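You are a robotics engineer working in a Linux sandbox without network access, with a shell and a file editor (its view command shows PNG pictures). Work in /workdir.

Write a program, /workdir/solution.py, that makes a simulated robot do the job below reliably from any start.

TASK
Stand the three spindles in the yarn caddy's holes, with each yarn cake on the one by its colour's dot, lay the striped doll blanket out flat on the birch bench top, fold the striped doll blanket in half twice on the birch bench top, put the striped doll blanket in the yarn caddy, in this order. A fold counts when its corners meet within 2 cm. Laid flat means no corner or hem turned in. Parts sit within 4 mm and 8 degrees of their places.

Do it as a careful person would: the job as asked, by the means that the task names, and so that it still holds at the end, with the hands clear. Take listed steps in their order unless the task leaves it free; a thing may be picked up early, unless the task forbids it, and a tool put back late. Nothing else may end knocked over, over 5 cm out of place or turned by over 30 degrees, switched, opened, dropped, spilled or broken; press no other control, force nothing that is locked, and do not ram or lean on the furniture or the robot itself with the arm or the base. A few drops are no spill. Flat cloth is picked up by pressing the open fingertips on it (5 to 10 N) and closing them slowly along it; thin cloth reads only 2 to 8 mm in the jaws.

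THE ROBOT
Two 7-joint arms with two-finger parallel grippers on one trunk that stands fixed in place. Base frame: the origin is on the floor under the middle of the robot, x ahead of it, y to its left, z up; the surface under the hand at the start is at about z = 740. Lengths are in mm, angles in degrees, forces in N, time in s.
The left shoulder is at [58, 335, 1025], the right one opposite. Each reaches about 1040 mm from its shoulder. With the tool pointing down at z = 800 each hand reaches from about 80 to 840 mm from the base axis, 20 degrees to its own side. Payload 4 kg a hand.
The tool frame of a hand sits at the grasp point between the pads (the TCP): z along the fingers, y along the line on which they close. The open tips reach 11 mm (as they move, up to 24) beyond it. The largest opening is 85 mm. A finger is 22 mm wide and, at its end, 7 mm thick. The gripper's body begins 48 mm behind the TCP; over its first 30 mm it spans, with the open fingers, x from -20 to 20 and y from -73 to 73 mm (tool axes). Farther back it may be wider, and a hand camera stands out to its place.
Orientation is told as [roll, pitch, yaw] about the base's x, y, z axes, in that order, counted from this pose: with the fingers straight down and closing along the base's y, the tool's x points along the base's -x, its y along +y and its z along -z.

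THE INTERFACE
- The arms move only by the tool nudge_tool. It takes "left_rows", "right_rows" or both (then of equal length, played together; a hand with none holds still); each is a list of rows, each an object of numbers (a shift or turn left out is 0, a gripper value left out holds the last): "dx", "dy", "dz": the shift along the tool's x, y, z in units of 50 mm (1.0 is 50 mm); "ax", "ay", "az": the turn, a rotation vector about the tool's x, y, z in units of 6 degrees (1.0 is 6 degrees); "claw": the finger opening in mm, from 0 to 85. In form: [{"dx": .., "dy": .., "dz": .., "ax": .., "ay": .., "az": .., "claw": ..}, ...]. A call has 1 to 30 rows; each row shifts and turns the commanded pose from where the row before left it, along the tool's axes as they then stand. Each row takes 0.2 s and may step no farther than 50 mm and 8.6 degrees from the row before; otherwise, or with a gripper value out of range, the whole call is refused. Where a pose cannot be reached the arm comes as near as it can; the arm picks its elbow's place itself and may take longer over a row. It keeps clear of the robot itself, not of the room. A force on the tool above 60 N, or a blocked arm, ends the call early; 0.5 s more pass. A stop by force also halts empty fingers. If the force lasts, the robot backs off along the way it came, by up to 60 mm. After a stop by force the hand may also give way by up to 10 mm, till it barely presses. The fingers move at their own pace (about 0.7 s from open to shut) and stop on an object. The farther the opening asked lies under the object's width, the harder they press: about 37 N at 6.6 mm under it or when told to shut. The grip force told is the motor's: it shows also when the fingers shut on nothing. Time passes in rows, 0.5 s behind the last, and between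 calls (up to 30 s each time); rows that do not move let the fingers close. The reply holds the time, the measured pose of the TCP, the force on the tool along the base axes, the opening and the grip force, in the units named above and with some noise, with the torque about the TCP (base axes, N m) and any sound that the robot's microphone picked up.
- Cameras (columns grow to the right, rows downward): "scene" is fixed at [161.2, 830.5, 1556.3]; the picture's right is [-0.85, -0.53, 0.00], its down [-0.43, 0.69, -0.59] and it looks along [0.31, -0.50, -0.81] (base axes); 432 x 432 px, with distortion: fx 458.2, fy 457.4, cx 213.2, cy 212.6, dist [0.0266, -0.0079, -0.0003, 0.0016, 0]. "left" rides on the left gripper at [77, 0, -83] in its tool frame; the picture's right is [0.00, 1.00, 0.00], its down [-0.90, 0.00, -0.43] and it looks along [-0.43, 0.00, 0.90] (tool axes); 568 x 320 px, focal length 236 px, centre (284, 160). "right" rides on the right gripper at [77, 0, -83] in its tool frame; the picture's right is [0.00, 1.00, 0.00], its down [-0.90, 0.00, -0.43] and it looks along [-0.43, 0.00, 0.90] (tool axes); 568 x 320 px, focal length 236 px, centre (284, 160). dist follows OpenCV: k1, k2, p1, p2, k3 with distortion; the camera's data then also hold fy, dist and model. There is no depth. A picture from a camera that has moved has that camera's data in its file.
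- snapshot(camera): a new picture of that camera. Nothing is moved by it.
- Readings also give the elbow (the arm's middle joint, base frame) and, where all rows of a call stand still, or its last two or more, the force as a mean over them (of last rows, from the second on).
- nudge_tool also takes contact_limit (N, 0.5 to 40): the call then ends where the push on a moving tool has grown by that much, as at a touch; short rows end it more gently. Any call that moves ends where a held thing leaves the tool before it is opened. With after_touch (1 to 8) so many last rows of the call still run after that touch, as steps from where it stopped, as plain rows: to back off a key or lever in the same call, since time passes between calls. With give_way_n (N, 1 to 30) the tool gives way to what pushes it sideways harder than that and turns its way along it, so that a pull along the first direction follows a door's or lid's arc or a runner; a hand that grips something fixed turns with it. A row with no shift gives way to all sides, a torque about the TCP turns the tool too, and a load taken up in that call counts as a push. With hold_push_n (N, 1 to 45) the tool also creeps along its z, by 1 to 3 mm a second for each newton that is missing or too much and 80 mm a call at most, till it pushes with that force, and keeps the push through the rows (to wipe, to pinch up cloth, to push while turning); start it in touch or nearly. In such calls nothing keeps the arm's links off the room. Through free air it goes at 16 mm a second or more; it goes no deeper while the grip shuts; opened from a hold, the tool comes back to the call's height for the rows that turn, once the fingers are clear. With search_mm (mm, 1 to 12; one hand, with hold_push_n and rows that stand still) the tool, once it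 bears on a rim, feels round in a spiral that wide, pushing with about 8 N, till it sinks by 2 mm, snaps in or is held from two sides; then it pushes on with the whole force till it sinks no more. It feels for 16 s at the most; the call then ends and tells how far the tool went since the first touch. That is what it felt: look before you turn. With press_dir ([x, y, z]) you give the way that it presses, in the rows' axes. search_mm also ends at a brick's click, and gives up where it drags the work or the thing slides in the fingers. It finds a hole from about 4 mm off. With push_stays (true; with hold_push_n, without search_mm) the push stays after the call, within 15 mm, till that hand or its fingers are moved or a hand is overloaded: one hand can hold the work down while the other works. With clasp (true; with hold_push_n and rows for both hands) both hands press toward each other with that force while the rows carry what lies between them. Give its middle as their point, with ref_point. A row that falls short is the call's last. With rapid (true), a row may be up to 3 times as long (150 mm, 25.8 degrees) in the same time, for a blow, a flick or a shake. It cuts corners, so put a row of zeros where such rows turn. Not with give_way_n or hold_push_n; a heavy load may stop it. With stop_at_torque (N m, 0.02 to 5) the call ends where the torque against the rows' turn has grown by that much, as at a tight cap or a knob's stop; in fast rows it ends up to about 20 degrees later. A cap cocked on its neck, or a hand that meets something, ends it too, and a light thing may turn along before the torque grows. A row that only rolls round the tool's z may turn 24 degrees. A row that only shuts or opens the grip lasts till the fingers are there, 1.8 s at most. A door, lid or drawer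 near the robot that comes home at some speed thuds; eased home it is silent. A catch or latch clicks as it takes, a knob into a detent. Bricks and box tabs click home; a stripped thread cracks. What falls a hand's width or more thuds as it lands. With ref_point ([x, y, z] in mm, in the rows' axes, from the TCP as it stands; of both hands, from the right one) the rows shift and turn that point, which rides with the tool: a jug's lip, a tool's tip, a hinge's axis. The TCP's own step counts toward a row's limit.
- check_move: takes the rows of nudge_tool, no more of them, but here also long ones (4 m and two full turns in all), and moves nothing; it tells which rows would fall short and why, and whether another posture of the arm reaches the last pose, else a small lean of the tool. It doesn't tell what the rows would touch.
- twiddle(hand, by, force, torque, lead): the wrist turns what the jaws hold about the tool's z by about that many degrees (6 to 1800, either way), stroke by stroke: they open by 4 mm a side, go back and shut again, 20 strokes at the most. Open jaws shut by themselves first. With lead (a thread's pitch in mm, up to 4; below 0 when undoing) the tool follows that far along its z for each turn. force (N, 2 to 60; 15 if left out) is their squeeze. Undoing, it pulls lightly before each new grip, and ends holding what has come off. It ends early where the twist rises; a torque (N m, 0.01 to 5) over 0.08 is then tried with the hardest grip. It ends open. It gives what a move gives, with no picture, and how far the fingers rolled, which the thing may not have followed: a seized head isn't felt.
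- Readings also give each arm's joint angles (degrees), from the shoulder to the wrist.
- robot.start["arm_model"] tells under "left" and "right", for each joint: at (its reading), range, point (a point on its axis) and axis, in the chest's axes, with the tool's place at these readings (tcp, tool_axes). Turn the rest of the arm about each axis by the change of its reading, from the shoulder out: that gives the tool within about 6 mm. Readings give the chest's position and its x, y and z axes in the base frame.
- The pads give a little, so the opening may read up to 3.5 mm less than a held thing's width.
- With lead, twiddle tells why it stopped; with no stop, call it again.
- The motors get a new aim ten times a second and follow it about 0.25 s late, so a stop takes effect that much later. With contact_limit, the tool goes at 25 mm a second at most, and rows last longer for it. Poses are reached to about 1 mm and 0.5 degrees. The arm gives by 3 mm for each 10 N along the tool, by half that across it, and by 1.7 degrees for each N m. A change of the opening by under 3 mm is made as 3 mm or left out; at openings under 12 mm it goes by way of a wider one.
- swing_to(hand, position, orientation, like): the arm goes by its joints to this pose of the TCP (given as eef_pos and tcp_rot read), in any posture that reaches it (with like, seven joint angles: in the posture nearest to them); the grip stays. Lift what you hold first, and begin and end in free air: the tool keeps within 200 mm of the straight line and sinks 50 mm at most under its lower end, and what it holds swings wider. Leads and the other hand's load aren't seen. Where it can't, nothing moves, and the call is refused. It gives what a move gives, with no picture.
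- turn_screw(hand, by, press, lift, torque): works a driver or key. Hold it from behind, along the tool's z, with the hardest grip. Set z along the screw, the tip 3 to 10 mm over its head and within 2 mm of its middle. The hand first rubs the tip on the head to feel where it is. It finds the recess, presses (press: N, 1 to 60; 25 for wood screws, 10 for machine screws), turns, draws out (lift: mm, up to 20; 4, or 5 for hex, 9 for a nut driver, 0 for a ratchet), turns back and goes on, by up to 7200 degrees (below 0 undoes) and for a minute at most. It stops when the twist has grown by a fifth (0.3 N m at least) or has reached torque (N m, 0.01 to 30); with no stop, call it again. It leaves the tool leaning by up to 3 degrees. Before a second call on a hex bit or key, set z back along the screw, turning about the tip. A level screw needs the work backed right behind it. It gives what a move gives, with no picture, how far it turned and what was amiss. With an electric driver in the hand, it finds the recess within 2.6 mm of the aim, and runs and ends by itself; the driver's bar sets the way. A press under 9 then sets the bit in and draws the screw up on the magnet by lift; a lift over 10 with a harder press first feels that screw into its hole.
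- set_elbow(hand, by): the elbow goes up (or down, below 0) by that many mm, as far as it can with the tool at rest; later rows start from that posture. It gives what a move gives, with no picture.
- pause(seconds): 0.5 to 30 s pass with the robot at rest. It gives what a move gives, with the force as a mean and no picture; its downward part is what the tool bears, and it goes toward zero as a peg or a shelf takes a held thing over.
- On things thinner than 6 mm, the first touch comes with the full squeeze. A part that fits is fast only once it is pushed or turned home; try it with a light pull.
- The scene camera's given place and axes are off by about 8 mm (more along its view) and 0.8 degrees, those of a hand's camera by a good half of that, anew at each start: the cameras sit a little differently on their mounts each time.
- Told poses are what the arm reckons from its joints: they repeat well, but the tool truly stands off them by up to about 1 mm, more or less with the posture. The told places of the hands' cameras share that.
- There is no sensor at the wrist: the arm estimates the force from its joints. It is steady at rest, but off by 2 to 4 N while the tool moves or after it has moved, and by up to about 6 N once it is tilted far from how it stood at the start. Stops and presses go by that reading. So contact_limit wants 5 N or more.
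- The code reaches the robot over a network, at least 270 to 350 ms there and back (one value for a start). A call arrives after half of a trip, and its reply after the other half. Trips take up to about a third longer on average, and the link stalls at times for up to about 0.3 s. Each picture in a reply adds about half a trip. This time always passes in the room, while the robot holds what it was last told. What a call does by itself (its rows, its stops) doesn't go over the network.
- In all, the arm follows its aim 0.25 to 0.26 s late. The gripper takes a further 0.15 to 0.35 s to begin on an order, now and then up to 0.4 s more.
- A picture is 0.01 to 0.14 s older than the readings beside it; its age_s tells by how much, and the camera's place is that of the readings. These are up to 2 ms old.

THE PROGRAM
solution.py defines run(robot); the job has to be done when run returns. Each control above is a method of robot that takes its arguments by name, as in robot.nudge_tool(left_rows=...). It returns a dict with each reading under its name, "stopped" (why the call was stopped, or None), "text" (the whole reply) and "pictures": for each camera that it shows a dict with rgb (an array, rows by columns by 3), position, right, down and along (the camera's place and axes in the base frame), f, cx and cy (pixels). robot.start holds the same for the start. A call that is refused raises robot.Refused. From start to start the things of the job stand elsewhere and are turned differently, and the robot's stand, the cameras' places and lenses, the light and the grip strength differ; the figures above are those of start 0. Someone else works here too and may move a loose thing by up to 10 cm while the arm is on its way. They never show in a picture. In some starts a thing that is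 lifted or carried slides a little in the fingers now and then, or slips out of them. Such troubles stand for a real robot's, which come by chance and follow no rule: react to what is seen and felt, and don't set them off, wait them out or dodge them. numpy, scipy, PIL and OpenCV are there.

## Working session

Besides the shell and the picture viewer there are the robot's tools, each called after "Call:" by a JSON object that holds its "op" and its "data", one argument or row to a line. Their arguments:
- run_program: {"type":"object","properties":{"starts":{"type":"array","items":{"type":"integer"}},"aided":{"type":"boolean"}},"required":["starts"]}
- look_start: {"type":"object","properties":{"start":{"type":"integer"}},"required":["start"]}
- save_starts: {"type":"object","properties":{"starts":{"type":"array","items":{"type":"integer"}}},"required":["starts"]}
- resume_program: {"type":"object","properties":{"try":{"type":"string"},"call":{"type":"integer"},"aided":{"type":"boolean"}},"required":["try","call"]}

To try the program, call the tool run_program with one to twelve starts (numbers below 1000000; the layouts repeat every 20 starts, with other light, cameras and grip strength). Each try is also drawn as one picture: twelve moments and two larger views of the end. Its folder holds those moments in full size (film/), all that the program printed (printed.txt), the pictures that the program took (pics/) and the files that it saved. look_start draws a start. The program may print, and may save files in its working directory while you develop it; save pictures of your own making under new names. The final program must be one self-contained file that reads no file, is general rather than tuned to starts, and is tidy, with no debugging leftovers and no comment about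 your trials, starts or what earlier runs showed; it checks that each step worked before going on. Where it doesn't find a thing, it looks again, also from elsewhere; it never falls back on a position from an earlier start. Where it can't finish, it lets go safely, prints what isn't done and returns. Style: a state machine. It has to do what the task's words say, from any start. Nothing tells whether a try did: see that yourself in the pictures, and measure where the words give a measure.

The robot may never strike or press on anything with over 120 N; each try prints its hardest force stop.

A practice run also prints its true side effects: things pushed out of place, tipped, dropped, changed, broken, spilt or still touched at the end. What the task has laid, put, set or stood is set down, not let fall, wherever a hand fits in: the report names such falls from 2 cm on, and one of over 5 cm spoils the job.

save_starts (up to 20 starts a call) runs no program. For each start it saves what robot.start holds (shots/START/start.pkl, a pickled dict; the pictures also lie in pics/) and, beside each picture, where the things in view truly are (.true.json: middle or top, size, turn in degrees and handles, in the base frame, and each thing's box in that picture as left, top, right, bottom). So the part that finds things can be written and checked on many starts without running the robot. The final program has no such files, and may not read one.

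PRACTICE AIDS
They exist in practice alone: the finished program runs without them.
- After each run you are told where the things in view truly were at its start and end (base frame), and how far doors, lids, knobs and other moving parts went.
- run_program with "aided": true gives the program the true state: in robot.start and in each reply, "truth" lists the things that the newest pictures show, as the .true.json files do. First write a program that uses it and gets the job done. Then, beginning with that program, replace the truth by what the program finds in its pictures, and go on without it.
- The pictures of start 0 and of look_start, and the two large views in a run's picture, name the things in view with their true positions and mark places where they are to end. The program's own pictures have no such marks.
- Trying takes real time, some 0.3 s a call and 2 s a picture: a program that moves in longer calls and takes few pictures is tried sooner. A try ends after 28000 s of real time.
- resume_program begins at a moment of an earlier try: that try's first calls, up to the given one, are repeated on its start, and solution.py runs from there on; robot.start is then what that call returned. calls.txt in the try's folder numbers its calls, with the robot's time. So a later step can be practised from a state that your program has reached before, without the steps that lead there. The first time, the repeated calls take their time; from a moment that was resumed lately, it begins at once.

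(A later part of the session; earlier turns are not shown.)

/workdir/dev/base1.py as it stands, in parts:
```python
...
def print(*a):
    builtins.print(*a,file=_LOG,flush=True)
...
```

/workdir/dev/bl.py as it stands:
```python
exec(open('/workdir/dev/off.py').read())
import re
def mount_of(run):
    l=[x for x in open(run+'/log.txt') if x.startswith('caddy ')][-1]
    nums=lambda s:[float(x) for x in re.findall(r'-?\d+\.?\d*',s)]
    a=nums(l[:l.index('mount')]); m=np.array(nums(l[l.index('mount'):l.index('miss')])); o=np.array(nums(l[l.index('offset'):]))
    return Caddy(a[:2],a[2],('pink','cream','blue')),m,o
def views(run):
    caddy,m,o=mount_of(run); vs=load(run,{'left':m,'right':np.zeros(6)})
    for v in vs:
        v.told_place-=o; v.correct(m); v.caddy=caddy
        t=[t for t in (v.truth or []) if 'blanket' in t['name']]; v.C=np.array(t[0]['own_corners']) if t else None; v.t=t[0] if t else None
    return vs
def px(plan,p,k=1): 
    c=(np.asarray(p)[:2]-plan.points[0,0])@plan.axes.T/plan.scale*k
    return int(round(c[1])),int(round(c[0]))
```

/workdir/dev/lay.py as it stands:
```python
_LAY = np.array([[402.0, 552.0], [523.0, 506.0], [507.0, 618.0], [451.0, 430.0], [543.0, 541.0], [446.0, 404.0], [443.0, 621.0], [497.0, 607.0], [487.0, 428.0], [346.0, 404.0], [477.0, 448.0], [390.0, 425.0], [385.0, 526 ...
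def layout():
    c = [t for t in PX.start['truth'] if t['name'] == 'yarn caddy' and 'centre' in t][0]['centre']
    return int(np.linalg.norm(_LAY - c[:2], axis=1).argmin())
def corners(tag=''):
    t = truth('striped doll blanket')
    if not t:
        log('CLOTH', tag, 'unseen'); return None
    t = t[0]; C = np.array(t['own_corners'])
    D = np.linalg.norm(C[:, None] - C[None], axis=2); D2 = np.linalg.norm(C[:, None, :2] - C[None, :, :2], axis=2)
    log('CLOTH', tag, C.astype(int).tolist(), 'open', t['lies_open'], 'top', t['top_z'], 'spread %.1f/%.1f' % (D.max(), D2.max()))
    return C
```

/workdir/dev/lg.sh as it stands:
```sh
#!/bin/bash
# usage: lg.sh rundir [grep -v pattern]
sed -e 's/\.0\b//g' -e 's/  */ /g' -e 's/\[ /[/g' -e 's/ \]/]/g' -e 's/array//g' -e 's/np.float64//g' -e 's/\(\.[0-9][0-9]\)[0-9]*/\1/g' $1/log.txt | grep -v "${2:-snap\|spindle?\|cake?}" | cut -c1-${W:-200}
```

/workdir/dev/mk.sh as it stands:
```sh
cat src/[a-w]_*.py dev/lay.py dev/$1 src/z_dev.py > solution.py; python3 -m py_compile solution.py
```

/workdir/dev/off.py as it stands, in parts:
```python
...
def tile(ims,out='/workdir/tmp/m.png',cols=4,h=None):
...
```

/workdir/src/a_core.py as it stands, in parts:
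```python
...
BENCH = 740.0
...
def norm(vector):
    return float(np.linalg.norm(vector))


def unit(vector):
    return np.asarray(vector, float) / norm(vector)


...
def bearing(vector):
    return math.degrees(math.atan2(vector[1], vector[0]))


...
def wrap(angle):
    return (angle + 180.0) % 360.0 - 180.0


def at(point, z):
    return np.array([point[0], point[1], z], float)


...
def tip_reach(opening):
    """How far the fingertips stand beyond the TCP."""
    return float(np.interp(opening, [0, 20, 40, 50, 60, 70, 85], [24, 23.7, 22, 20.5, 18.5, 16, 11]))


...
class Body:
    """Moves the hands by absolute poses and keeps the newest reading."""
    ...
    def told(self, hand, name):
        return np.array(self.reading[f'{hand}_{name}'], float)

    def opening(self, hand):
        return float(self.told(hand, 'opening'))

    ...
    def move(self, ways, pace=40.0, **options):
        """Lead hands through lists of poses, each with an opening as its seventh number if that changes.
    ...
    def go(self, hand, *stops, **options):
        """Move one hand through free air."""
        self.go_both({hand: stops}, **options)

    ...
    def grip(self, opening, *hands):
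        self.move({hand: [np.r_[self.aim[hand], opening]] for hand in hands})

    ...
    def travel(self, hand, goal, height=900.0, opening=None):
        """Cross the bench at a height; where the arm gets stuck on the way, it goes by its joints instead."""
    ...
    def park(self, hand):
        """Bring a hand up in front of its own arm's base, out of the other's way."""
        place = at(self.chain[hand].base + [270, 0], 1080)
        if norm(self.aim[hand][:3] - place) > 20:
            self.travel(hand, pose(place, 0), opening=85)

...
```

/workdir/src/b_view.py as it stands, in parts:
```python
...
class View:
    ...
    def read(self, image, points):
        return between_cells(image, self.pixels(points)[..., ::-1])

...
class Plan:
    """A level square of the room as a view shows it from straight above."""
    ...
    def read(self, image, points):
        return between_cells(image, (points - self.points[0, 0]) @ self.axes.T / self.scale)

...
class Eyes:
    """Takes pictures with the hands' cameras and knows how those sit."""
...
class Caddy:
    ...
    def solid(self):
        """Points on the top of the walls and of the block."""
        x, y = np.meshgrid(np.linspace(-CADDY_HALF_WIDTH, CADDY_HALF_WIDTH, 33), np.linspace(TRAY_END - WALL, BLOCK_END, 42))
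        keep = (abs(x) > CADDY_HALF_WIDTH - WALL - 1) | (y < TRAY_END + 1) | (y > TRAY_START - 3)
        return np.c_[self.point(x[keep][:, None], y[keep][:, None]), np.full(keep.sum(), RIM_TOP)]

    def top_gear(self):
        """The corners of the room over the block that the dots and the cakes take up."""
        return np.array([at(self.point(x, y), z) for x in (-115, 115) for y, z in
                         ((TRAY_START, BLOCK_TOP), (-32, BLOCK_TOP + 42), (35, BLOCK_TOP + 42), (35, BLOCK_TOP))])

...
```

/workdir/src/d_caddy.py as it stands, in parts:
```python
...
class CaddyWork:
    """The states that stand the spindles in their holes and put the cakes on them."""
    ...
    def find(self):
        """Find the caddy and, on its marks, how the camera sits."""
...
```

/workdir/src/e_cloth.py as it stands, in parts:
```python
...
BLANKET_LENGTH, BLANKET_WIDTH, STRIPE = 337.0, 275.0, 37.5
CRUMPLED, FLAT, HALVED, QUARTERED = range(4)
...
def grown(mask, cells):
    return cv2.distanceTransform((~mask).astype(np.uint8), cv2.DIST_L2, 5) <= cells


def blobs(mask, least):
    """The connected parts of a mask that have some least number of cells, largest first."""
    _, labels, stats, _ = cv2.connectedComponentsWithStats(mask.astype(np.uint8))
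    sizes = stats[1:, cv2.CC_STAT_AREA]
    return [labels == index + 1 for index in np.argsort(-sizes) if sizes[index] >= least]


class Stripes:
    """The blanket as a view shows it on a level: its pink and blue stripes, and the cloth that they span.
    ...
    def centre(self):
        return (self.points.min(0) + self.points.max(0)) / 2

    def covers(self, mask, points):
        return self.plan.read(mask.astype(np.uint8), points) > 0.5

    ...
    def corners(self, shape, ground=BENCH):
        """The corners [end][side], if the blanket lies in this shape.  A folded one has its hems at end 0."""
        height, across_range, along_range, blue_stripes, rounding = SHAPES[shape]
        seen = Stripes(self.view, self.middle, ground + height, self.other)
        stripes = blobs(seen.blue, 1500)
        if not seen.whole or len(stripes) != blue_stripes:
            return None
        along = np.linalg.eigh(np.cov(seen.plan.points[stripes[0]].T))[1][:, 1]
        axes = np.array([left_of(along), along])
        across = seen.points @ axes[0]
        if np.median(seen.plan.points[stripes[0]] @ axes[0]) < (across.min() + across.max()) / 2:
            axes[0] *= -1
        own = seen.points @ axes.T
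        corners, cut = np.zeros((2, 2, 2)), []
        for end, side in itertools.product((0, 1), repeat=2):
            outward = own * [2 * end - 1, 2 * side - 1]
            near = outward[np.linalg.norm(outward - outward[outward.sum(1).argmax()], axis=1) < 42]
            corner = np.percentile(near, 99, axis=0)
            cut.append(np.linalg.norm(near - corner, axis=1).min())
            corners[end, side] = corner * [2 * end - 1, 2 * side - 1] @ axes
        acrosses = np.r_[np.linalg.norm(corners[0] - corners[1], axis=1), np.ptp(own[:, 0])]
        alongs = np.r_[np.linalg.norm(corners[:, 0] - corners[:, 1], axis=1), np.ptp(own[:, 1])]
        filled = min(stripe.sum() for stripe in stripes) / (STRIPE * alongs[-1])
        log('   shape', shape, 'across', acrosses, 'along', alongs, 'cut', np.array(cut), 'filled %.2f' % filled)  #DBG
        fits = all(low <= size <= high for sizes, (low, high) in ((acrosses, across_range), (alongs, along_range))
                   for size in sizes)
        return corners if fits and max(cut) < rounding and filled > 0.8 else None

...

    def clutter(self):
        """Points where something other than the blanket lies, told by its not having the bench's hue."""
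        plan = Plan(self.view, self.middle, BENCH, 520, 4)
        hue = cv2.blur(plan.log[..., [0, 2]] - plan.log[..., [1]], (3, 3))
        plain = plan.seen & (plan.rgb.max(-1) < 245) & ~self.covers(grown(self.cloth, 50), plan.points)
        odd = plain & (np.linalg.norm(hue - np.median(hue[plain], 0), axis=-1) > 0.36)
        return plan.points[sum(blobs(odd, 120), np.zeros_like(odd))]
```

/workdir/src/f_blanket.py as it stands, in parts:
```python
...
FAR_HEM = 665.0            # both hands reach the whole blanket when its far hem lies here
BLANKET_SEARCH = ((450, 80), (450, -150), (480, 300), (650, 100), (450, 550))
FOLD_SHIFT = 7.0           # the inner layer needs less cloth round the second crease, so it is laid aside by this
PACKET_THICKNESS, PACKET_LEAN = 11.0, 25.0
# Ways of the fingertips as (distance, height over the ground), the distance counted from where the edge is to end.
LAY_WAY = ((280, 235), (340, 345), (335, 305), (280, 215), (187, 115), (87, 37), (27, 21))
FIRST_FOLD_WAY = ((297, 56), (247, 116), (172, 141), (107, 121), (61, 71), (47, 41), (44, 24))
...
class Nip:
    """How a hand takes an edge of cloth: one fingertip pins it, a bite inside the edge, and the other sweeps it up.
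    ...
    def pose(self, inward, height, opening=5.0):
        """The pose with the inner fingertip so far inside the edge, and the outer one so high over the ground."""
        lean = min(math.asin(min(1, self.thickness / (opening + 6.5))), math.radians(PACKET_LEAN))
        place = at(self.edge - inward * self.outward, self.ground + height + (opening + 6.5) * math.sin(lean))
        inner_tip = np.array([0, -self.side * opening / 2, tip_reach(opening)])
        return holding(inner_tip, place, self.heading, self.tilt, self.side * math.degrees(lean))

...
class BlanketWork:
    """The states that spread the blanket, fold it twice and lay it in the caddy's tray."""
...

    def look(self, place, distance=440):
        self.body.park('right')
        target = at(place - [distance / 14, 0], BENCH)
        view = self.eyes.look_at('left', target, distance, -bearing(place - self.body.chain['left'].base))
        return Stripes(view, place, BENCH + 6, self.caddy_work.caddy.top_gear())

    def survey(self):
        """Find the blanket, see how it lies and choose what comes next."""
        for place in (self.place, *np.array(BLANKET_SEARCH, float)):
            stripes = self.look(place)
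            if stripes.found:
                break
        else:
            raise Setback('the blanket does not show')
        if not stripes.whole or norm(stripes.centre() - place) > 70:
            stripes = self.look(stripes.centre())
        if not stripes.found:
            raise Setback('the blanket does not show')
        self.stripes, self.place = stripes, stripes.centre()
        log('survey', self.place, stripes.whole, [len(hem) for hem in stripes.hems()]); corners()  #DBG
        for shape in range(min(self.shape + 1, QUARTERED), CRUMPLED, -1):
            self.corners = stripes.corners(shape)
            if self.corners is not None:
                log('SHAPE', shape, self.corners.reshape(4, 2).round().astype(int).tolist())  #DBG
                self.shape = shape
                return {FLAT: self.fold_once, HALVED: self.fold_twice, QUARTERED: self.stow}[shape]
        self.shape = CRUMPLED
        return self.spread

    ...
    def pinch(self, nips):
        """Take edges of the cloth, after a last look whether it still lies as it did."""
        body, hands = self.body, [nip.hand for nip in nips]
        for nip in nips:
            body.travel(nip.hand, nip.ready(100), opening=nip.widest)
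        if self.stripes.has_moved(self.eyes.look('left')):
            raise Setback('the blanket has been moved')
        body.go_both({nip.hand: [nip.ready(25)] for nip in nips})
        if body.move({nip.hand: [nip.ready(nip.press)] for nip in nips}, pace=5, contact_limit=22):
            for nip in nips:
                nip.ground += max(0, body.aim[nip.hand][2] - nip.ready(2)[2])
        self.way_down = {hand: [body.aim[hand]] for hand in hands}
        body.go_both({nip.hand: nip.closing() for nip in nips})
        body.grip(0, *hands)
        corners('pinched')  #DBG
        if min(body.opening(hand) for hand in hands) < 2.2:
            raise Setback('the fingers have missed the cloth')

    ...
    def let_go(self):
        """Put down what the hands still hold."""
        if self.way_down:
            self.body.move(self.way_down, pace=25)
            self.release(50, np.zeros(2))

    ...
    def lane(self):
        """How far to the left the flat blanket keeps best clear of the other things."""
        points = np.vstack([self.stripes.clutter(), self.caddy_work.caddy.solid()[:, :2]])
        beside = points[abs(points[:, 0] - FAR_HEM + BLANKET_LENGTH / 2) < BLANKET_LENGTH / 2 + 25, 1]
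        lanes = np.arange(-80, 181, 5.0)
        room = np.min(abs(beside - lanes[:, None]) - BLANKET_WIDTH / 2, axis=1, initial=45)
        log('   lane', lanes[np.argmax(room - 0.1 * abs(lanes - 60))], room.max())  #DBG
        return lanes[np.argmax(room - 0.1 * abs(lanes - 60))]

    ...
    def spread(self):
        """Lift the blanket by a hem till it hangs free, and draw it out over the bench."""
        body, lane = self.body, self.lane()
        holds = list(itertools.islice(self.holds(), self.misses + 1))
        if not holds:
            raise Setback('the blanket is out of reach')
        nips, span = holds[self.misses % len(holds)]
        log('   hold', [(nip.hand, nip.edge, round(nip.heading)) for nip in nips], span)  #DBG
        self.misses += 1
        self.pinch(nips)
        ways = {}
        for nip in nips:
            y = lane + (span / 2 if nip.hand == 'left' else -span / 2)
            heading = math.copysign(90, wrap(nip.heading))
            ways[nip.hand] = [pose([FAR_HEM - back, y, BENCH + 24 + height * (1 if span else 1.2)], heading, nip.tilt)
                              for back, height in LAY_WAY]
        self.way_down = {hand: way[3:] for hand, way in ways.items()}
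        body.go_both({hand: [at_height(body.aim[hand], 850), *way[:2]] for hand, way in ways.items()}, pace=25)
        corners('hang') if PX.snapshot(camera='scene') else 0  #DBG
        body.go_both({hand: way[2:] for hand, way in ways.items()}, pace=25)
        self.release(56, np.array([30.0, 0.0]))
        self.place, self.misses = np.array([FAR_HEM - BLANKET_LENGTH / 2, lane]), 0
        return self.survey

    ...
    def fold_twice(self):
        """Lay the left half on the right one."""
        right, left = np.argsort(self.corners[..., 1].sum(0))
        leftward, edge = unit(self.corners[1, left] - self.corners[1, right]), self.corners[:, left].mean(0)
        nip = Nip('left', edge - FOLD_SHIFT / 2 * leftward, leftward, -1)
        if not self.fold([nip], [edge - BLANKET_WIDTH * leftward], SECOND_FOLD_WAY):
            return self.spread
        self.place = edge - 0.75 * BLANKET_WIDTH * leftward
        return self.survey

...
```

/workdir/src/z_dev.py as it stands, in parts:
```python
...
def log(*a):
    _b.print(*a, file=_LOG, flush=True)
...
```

View /workdir/tmp/m.png

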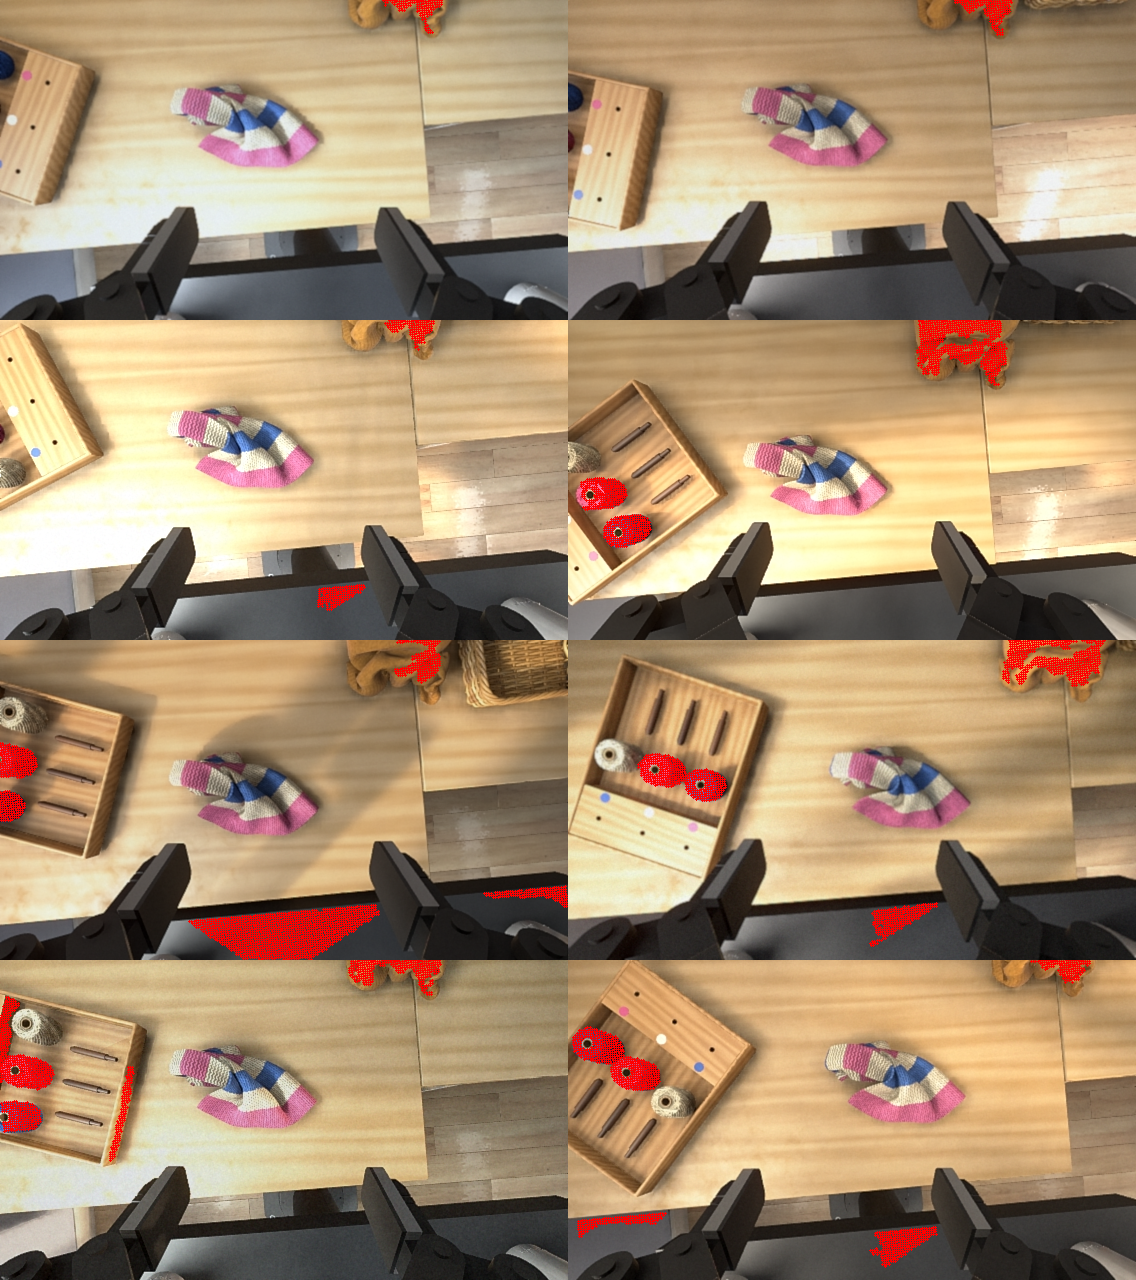

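```bash
cd /workdir; cat > tmp/v1.py <<'E'
exec(open('/workdir/dev/bl.py').read())
ims=[]
for s in (2,6,7,12,17,5,13,10,1,3,8,11):
    vs=views(f'runs/023_start{s}')
    v=vs[5]
    mid=np.array([500,50.])
    plan=Plan(v,mid,BENCH,280,2)
    L=cv2.blur(plan.log,(3,3))
    plain=plan.seen&(plan.rgb.max(-1)<245)
    yel=L[...,0]-L[...,2]; dark=L[...,1]
    yel-=np.median(yel[plain]); dark=dark-np.median(dark[plain])
    f=lambda a:a[::-1,::-1]
    ims+= [f(plan.rgb*plan.seen[...,None]), f(np.dstack([(yel>0.12)*255,(yel>0.2)*255,(yel>0.3)*255])*plan.seen[...,None]), f(np.dstack([(dark<-0.2)*255,(dark<-0.35)*255,(dark<-0.5)*255])*plan.seen[...,None])]
tile(ims,cols=9,h=170)
E
python3 tmp/v1.py
```

```text
(no output)
```

View /workdir/tmp/m.png

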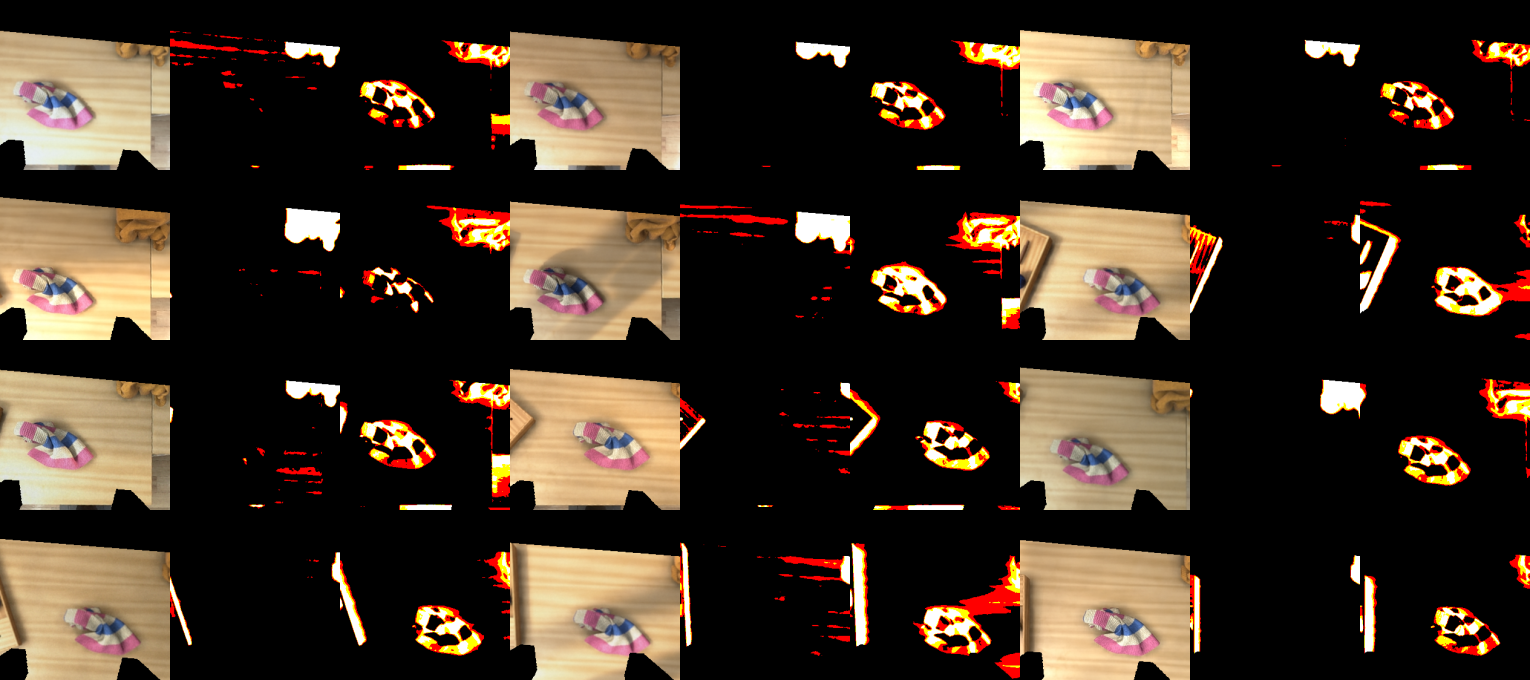

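```bash
cd /workdir; W=170 dev/lg.sh runs/023_start3 '^ #\|moved?' | tail -22 | grep "CLOTH\|VAR\|OPEN\|shape"; grep -h "moved?" runs/023_start*/log.txt | awk '{print $2,$3,$4, $4/(400+0.3*$2)}' | sort -k4 -n | tail -5; cat > tmp/v2.py <<'E'
exec(open('/workdir/dev/bl.py').read())
ims=[]
vs=views('runs/023_start5')
for v in vs[6:]:
    if v.tool[2]<1000 or v.C is None: continue
    st=Stripes(v,v.C[:,:2].mean(0),BENCH+3,v.caddy.top_gear())
    print(v.file,st.whole,[b.sum() for b in blobs(st.blue,300)])
    f=lambda a:a[::-1,::-1][150:-150,150:-150]
    ims+=[f(st.plan.rgb*st.plan.seen[...,None]),f(np.dstack([st.pink*255,st.cloth*80,st.blue*255]))]
tile(ims,cols=6,h=230)
E
python3 tmp/v2.py
```

```text
CLOTH [[344, -53, 743], [367, 222, 743], [700, 193, 743], [680, -74, 744]] open 1 top 750 spread 432.7/432.7
 shape 1 across [337.3 334.6 339.9] along [267.4 273. 277.5] cut [2. 3.6 2.4 1.4] filled 0.79
CLOTH pinched [[361, -47, 752], [375, 204, 743], [700, 193, 743], [679, -76, 744]] open 0.94 top 758 spread 415.5/415.4
CLOTH hang [[312, -71, 1090], [309, 188, 1082], [333, 209, 780], [352, -67, 774]] open 0.1 top 1097 spread 418.3/280.8
CLOTH [[677, -77, 743], [691, 198, 743], [356, 215, 743], [341, -63, 743]] open 1 top 747 spread 436.6/436.6
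 shape 1 across [338.7 335.6 341.1] along [273.1 276.8 278.4] cut [3.1 2.1 2.3 2.3] filled 0.80
CLOTH pinched [[653, -74, 743], [667, 195, 743], [358, 216, 743], [343, -62, 743]] open 0.97 top 756 spread 413.7/413.7
CLOTH [[349, -71, 751], [349, 204, 753], [358, 216, 743], [343, -62, 743]] open 0.53 top 757 spread 287.3/287.1
 shape 2 across [165. 168. 172.1] along [283. 278.3 283.4] cut [4.6 8.2 2.9 1.4] filled 0.81
CLOTH pinched [[348, -63, 751], [365, 210, 753], [378, 220, 743], [343, -54, 743]] open 0.49 top 769 spread 284.7/284.6
10056 10443 1643 0.480859
9786 10221 1638 0.491037
9788 10326 1701 0.509831
9482 9683 1704 0.52518
9757 10029 1843 0.553936
runs/023_start5/pics/022_left.png True [np.int64(2716)]
runs/023_start5/pics/042_left.png True [np.int64(8579), np.int64(8290)]
runs/023_start5/pics/063_left.png False [np.int64(8720), np.int64(8641)]
runs/023_start5/pics/066_left.png False [np.int64(8717), np.int64(8648)]
runs/023_start5/pics/085_left.png True [np.int64(8734), np.int64(8629)]
runs/023_start5/pics/103_left.png True [np.int64(8664), np.int64(8440)]
runs/023_start5/pics/121_left.png False [np.int64(8741), np.int64(8526)]
runs/023_start5/pics/123_left.png False [np.int64(8693), np.int64(8516)]
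runs/023_start5/pics/140_left.png False [np.int64(8720), np.int64(8655)]
runs/023_start5/pics/142_left.png False [np.int64(8736), np.int64(8661)]
```

View /workdir/tmp/m.png

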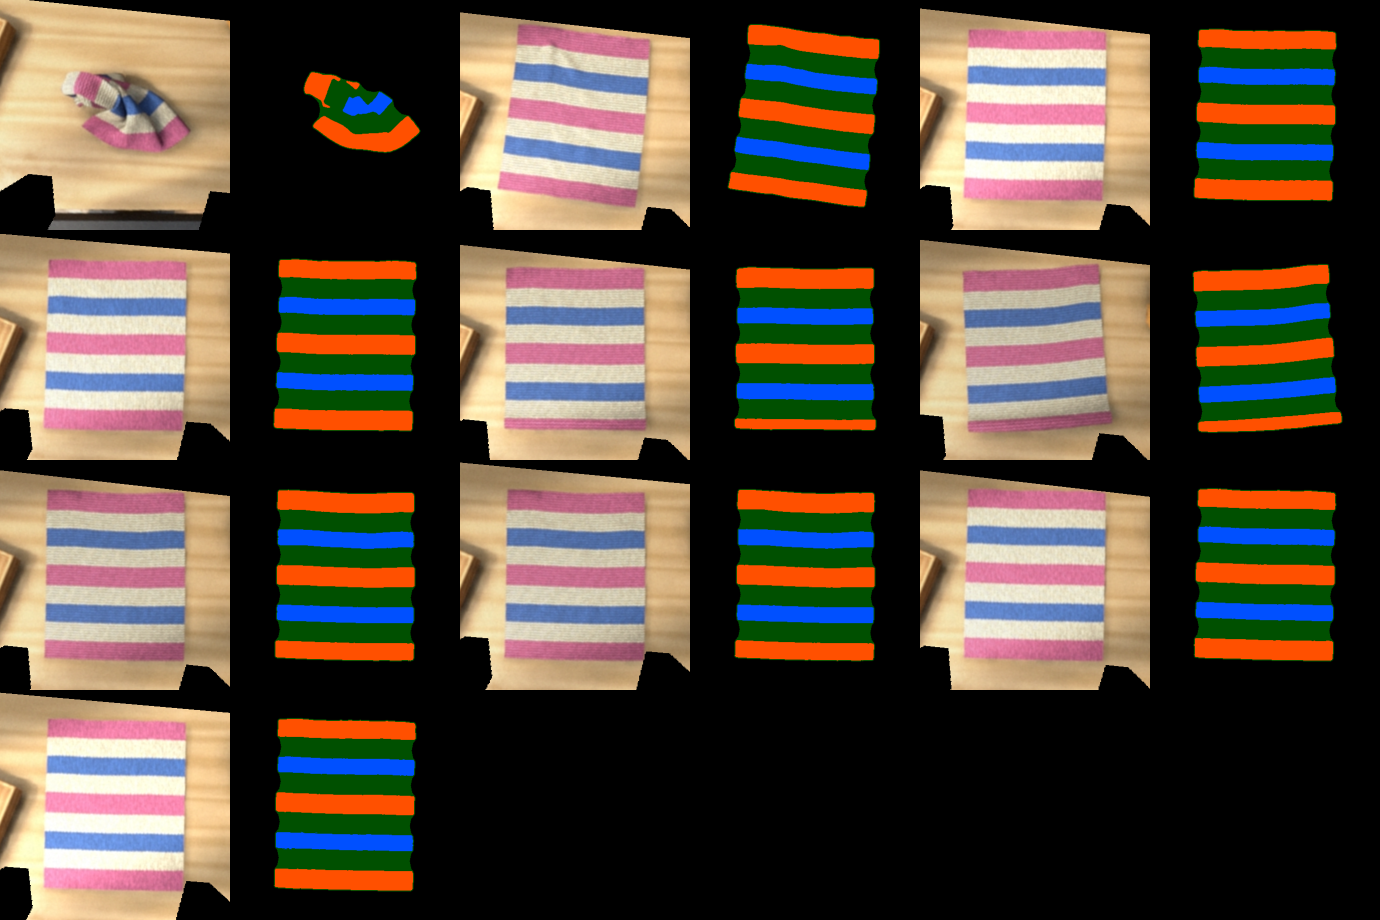

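```bash
cd /workdir; python3 - <<'E'
import re
p='src/e_cloth.py'; s=open(p).read()
s=s.replace("filled > 0.8 else","filled > 0.7 else")
a=s.index("    def clutter(self):")
s=s[:a]+'''    def clutter(self):
        """Points where something lies on the bench, told by its having a warmer hue than the wood."""
        plan = Plan(self.view, self.middle, BENCH, 520, 4)
        warmth = cv2.blur(plan.log[..., 0] - plan.log[..., 2], (3, 3))
        plain = plan.seen & (plan.rgb.max(-1) < 245) & ~self.covers(grown(self.cloth, 8), plan.points)
        odd = plain & (warmth > np.median(warmth[plain]) + 0.3)
        return plan.points[sum(blobs(odd, 60), np.zeros_like(odd))]
'''
s=s.replace("        fits = all(","        self.rough = corners  #DBG\n        fits = all(")
open(p,'w').write(s)
p='src/f_blanket.py'; s=open(p).read()
s=s.replace("def look(self, place, distance=440):","def look(self, place, distance=500):")
s=s.replace("stripes = self.look(stripes.centre())","stripes = self.look(stripes.centre(), 540)")
s=s.replace("FOLD_SHIFT = 7.0 ","FOLD_SHIFT = 9.0 ")
s=s.replace("LAY_WAY = ((280, 235), (340, 345), (335, 305), (280, 215), (187, 115), (87, 37), (27, 21))","LAY_WAY = ((280, 235), (350, 345), (346, 326), (310, 290), (262, 210), (180, 115), (87, 37), (27, 21))")
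s=s.replace("way[3:] for","way[4:] for")
s=s.replace("""        log('   lane', lanes[np.argmax(room - 0.1 * abs(lanes - 60))], room.max())  #DBG
        return lanes[np.argmax(room - 0.1 * abs(lanes - 60))]""","""        lane = lanes[np.argmax(room - 0.1 * abs(lanes - np.clip(self.place[1], 50, 120)))]
        log('   lane', lane, room.max())  #DBG
        return lane""")
s=s.replace("[edge - BLANKET_WIDTH * leftward]","[edge - (BLANKET_WIDTH + 3) * leftward]")
s=s.replace("        corners('hang') if PX.snapshot(camera='scene') else 0  #DBG\n","").replace("        corners('pinched')  #DBG\n","")
open(p,'w').write(s)
E
cat > tmp/v3.py <<'E'
exec(open('/workdir/dev/bl.py').read())
for s in (2,6,7,12,17,5,13,10,1,3,8,11):
    vs=views(f'runs/023_start{s}'); out=[]
    for v in vs[5:]:
        if v.tool[2]<1000: continue
        st=Stripes(v,np.array(BLANKET_SEARCH[0],float),BENCH+6,v.caddy.top_gear())
        pts=np.vstack([st.clutter(),v.caddy.solid()[:,:2]])
        b=pts[abs(pts[:,0]-FAR_HEM+BLANKET_LENGTH/2)<BLANKET_LENGTH/2+45,1]
        out.append((int(b[b<100].max(initial=-999)),int(b[b>100].min(initial=999))))
    print(s,out[:7])
E
python3 tmp/v3.py
```

```text
2 [(-52, 414), (-60, 414), (-92, 414), (-64, 414), (-8, 414), (-84, 414), (-76, 414)]
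6 [(-56, 425), (-56, 425), (-56, 425), (-52, 425), (-56, 425), (-56, 425), (-52, 425)]
7 [(-52, 405), (-60, 405), (-60, 405), (-60, 405), (-60, 405), (-60, 405), (-60, 405)]
12 [(-52, 319), (-52, 319), (-56, 319), (-56, 319), (-60, 319), (-60, 319), (-60, 319)]
17 [(-56, 338), (-56, 338), (-56, 338), (-56, 338), (-56, 338), (-56, 338), (-56, 338)]
5 [(-208, 221), (-204, 221), (-204, 221), (-204, 221), (-208, 221), (-204, 221), (-208, 221)]
13 [(-56, 319), (-56, 319), (-56, 319), (-56, 319), (-56, 319), (-56, 319), (-56, 319)]
10 [(-204, 243), (-204, 243), (-204, 243), (-204, 243), (-999, 243), (-204, 243), (-204, 243)]
1 [(-104, 318), (-999, 318), (-104, 318), (-104, 318), (-104, 318), (-104, 318), (-104, 318)]
3 [(-208, 256), (-208, 256), (-208, 256), (-208, 256), (-208, 256), (-208, 256), (-208, 256)]
8 [(-204, 292), (-204, 292), (-204, 292), (-204, 292), (-204, 292), (-204, 292), (-204, 292)]
11 [(-204, 296), (-204, 296), (-204, 296), (-204, 296), (-204, 296), (-204, 296), (-204, 296)]
```

```bash
cd /workdir; sed -i 's|< BLANKET_LENGTH / 2 + 25, 1\]|< BLANKET_LENGTH / 2 + 45, 1]|' src/f_blanket.py
cat > dev/r4.py <<'E'
def run(robot):
    body = Body(robot); eyes = Eyes(body); work = CaddyWork(body, eyes); bw = BlanketWork(body, eyes, work)
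    L = layout(); k = [0, 2, 4, 6, 7, 9, 12, 14, 15, 16, 18, 19].index(L)
    body.park('right'); work.find()
    state = bw.survey; n = 0
    while state != bw.stow and n < 14:
        log('STATE', state.__name__); n += 1
        try: state = state()
        except Setback as e:
            log('SETBACK', e); bw.let_go(); state = bw.survey
    if state != bw.stow: return
    C0 = corners('first'); order = np.argsort(C0[:, 2]); c = bw.corners
    for j in range(3):
        kind = ['hemmid', 'hem100', 'crease2', 'crease1', 'closed', 'midU', 'midN', 'crease2', 'hemmid', 'side120', 'crease1', 'midU'][k]
        C = corners('before')
        end = int(np.argmin(np.linalg.norm(c.mean(1) - C[:, :2].mean(0), axis=1)))
        side = int(np.argmin(np.linalg.norm(c[end] - C[:, :2].mean(0), axis=1)))
        k0 = c[end, side]; u = unit(c[end, 1 - side] - k0); n = unit(c[1 - end, side] - k0)
        U = norm(c[end, 1 - side] - k0); N = norm(c[1 - end, side] - k0)
        def rel(tag, C):
            R = np.c_[(C[order, :2] - k0) @ np.array([u, n]).T, C[order, 2] - 740]
            D = np.linalg.norm(R[:, None] - R[None], axis=2); D2 = np.linalg.norm(R[:, None, :2] - R[None, :, :2], axis=2)
            log('REL', kind, tag, R.round().astype(int).tolist(), '%.1f/%.1f' % (D.max(), D2.max()))
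        rel('before', C)
        try:
            if kind.startswith('mid'):
                m = c.mean((0, 1)); h = bearing(n if kind == 'midU' else u); W = 70 if k < 8 else 50
                P = lambda z, o: np.r_[pose(at(m, BENCH + z + tip_reach(o)), h), o if o > 8 else 0]
                body.travel('left', P(80, W)[:6], opening=W); body.go('left', P(30, W)); body.move({'left': [P(7, W)]}, pace=5, contact_limit=25)
                body.go('left', *[P(7, o) for o in range(W - 4, 5, -4)]); body.grip(0, 'left'); log('OPEN', body.opening('left'), body.told('left', 'finger_force'), body.told('left', 'force'))
                body.go('left', P(150, 5), pace=25); rel('carried', corners('carried')); PX.snapshot(camera='scene'); log('OPEN', body.opening('left'))
                body.move({'left': [P(10, 5)]}, pace=15)
                body.go('left', *[P(10, o) for o in range(20, W + 1, 5)], P(10, W), P(10, W), P(100, W))
            else:
                edge, out, length, bite = {'hemmid': (k0 + 68 * u, -n, 170, 46), 'hem100': (k0 + 100 * u, -n, 170, 46), 'crease2': (c[:, 1 - side].mean(0), u, 143, 46),
                                           'crease1': (c[1 - end].mean(0), n, 170, 46), 'closed': (c[1 - end, 1 - side] - 3 * (u + n), u + n, 215, 50), 'side120': (k0 + 115 * n, -u, 143, 50)}[kind]
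                nip = next(filter(bw.in_reach, [Nip('left', edge, out, sd, bite, PACKET_THICKNESS) for sd in ((1, -1) if abs(wrap(bearing(out) + 90)) < 100 else (-1, 1))]))
                bw.pinch([nip]); log('OPEN', body.opening('left'), body.told('left', 'finger_force'), body.told('left', 'force'))
                def held(*sz): return [nip.pose(s, z, 12) for s, z in sz]
                body.go('left', *held((bite + 5, 45), (bite + 40, 105), (length - 15, length + 10)), pace=25); rel('carried', corners('carried')); PX.snapshot(camera='scene')
                log('OPEN', body.opening('left'))
                body.go('left', *held((length - 15, length - bite + 20), (length - 45, length - bite - 5), (bite + 15, 45), (bite - 10, 6)), pace=25)
                body.grip(50, 'left'); bw.way_down = {}
                body.go('left', *held((bite - 30, 31), (bite - 30, 110)), pace=25)
        except Setback as e:
            log('SETBACK', e); bw.let_go()
        bw.stripes = bw.look(bw.place, 400); bw.stripes.rough = None; bw.stripes.corners(QUARTERED); rel('after', corners('after'))
        c = bw.stripes.rough
        if c is None: break
        bw.place = c.mean((0, 1))
E
sh dev/mk.sh r4.py
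```

```text
(no output)
```

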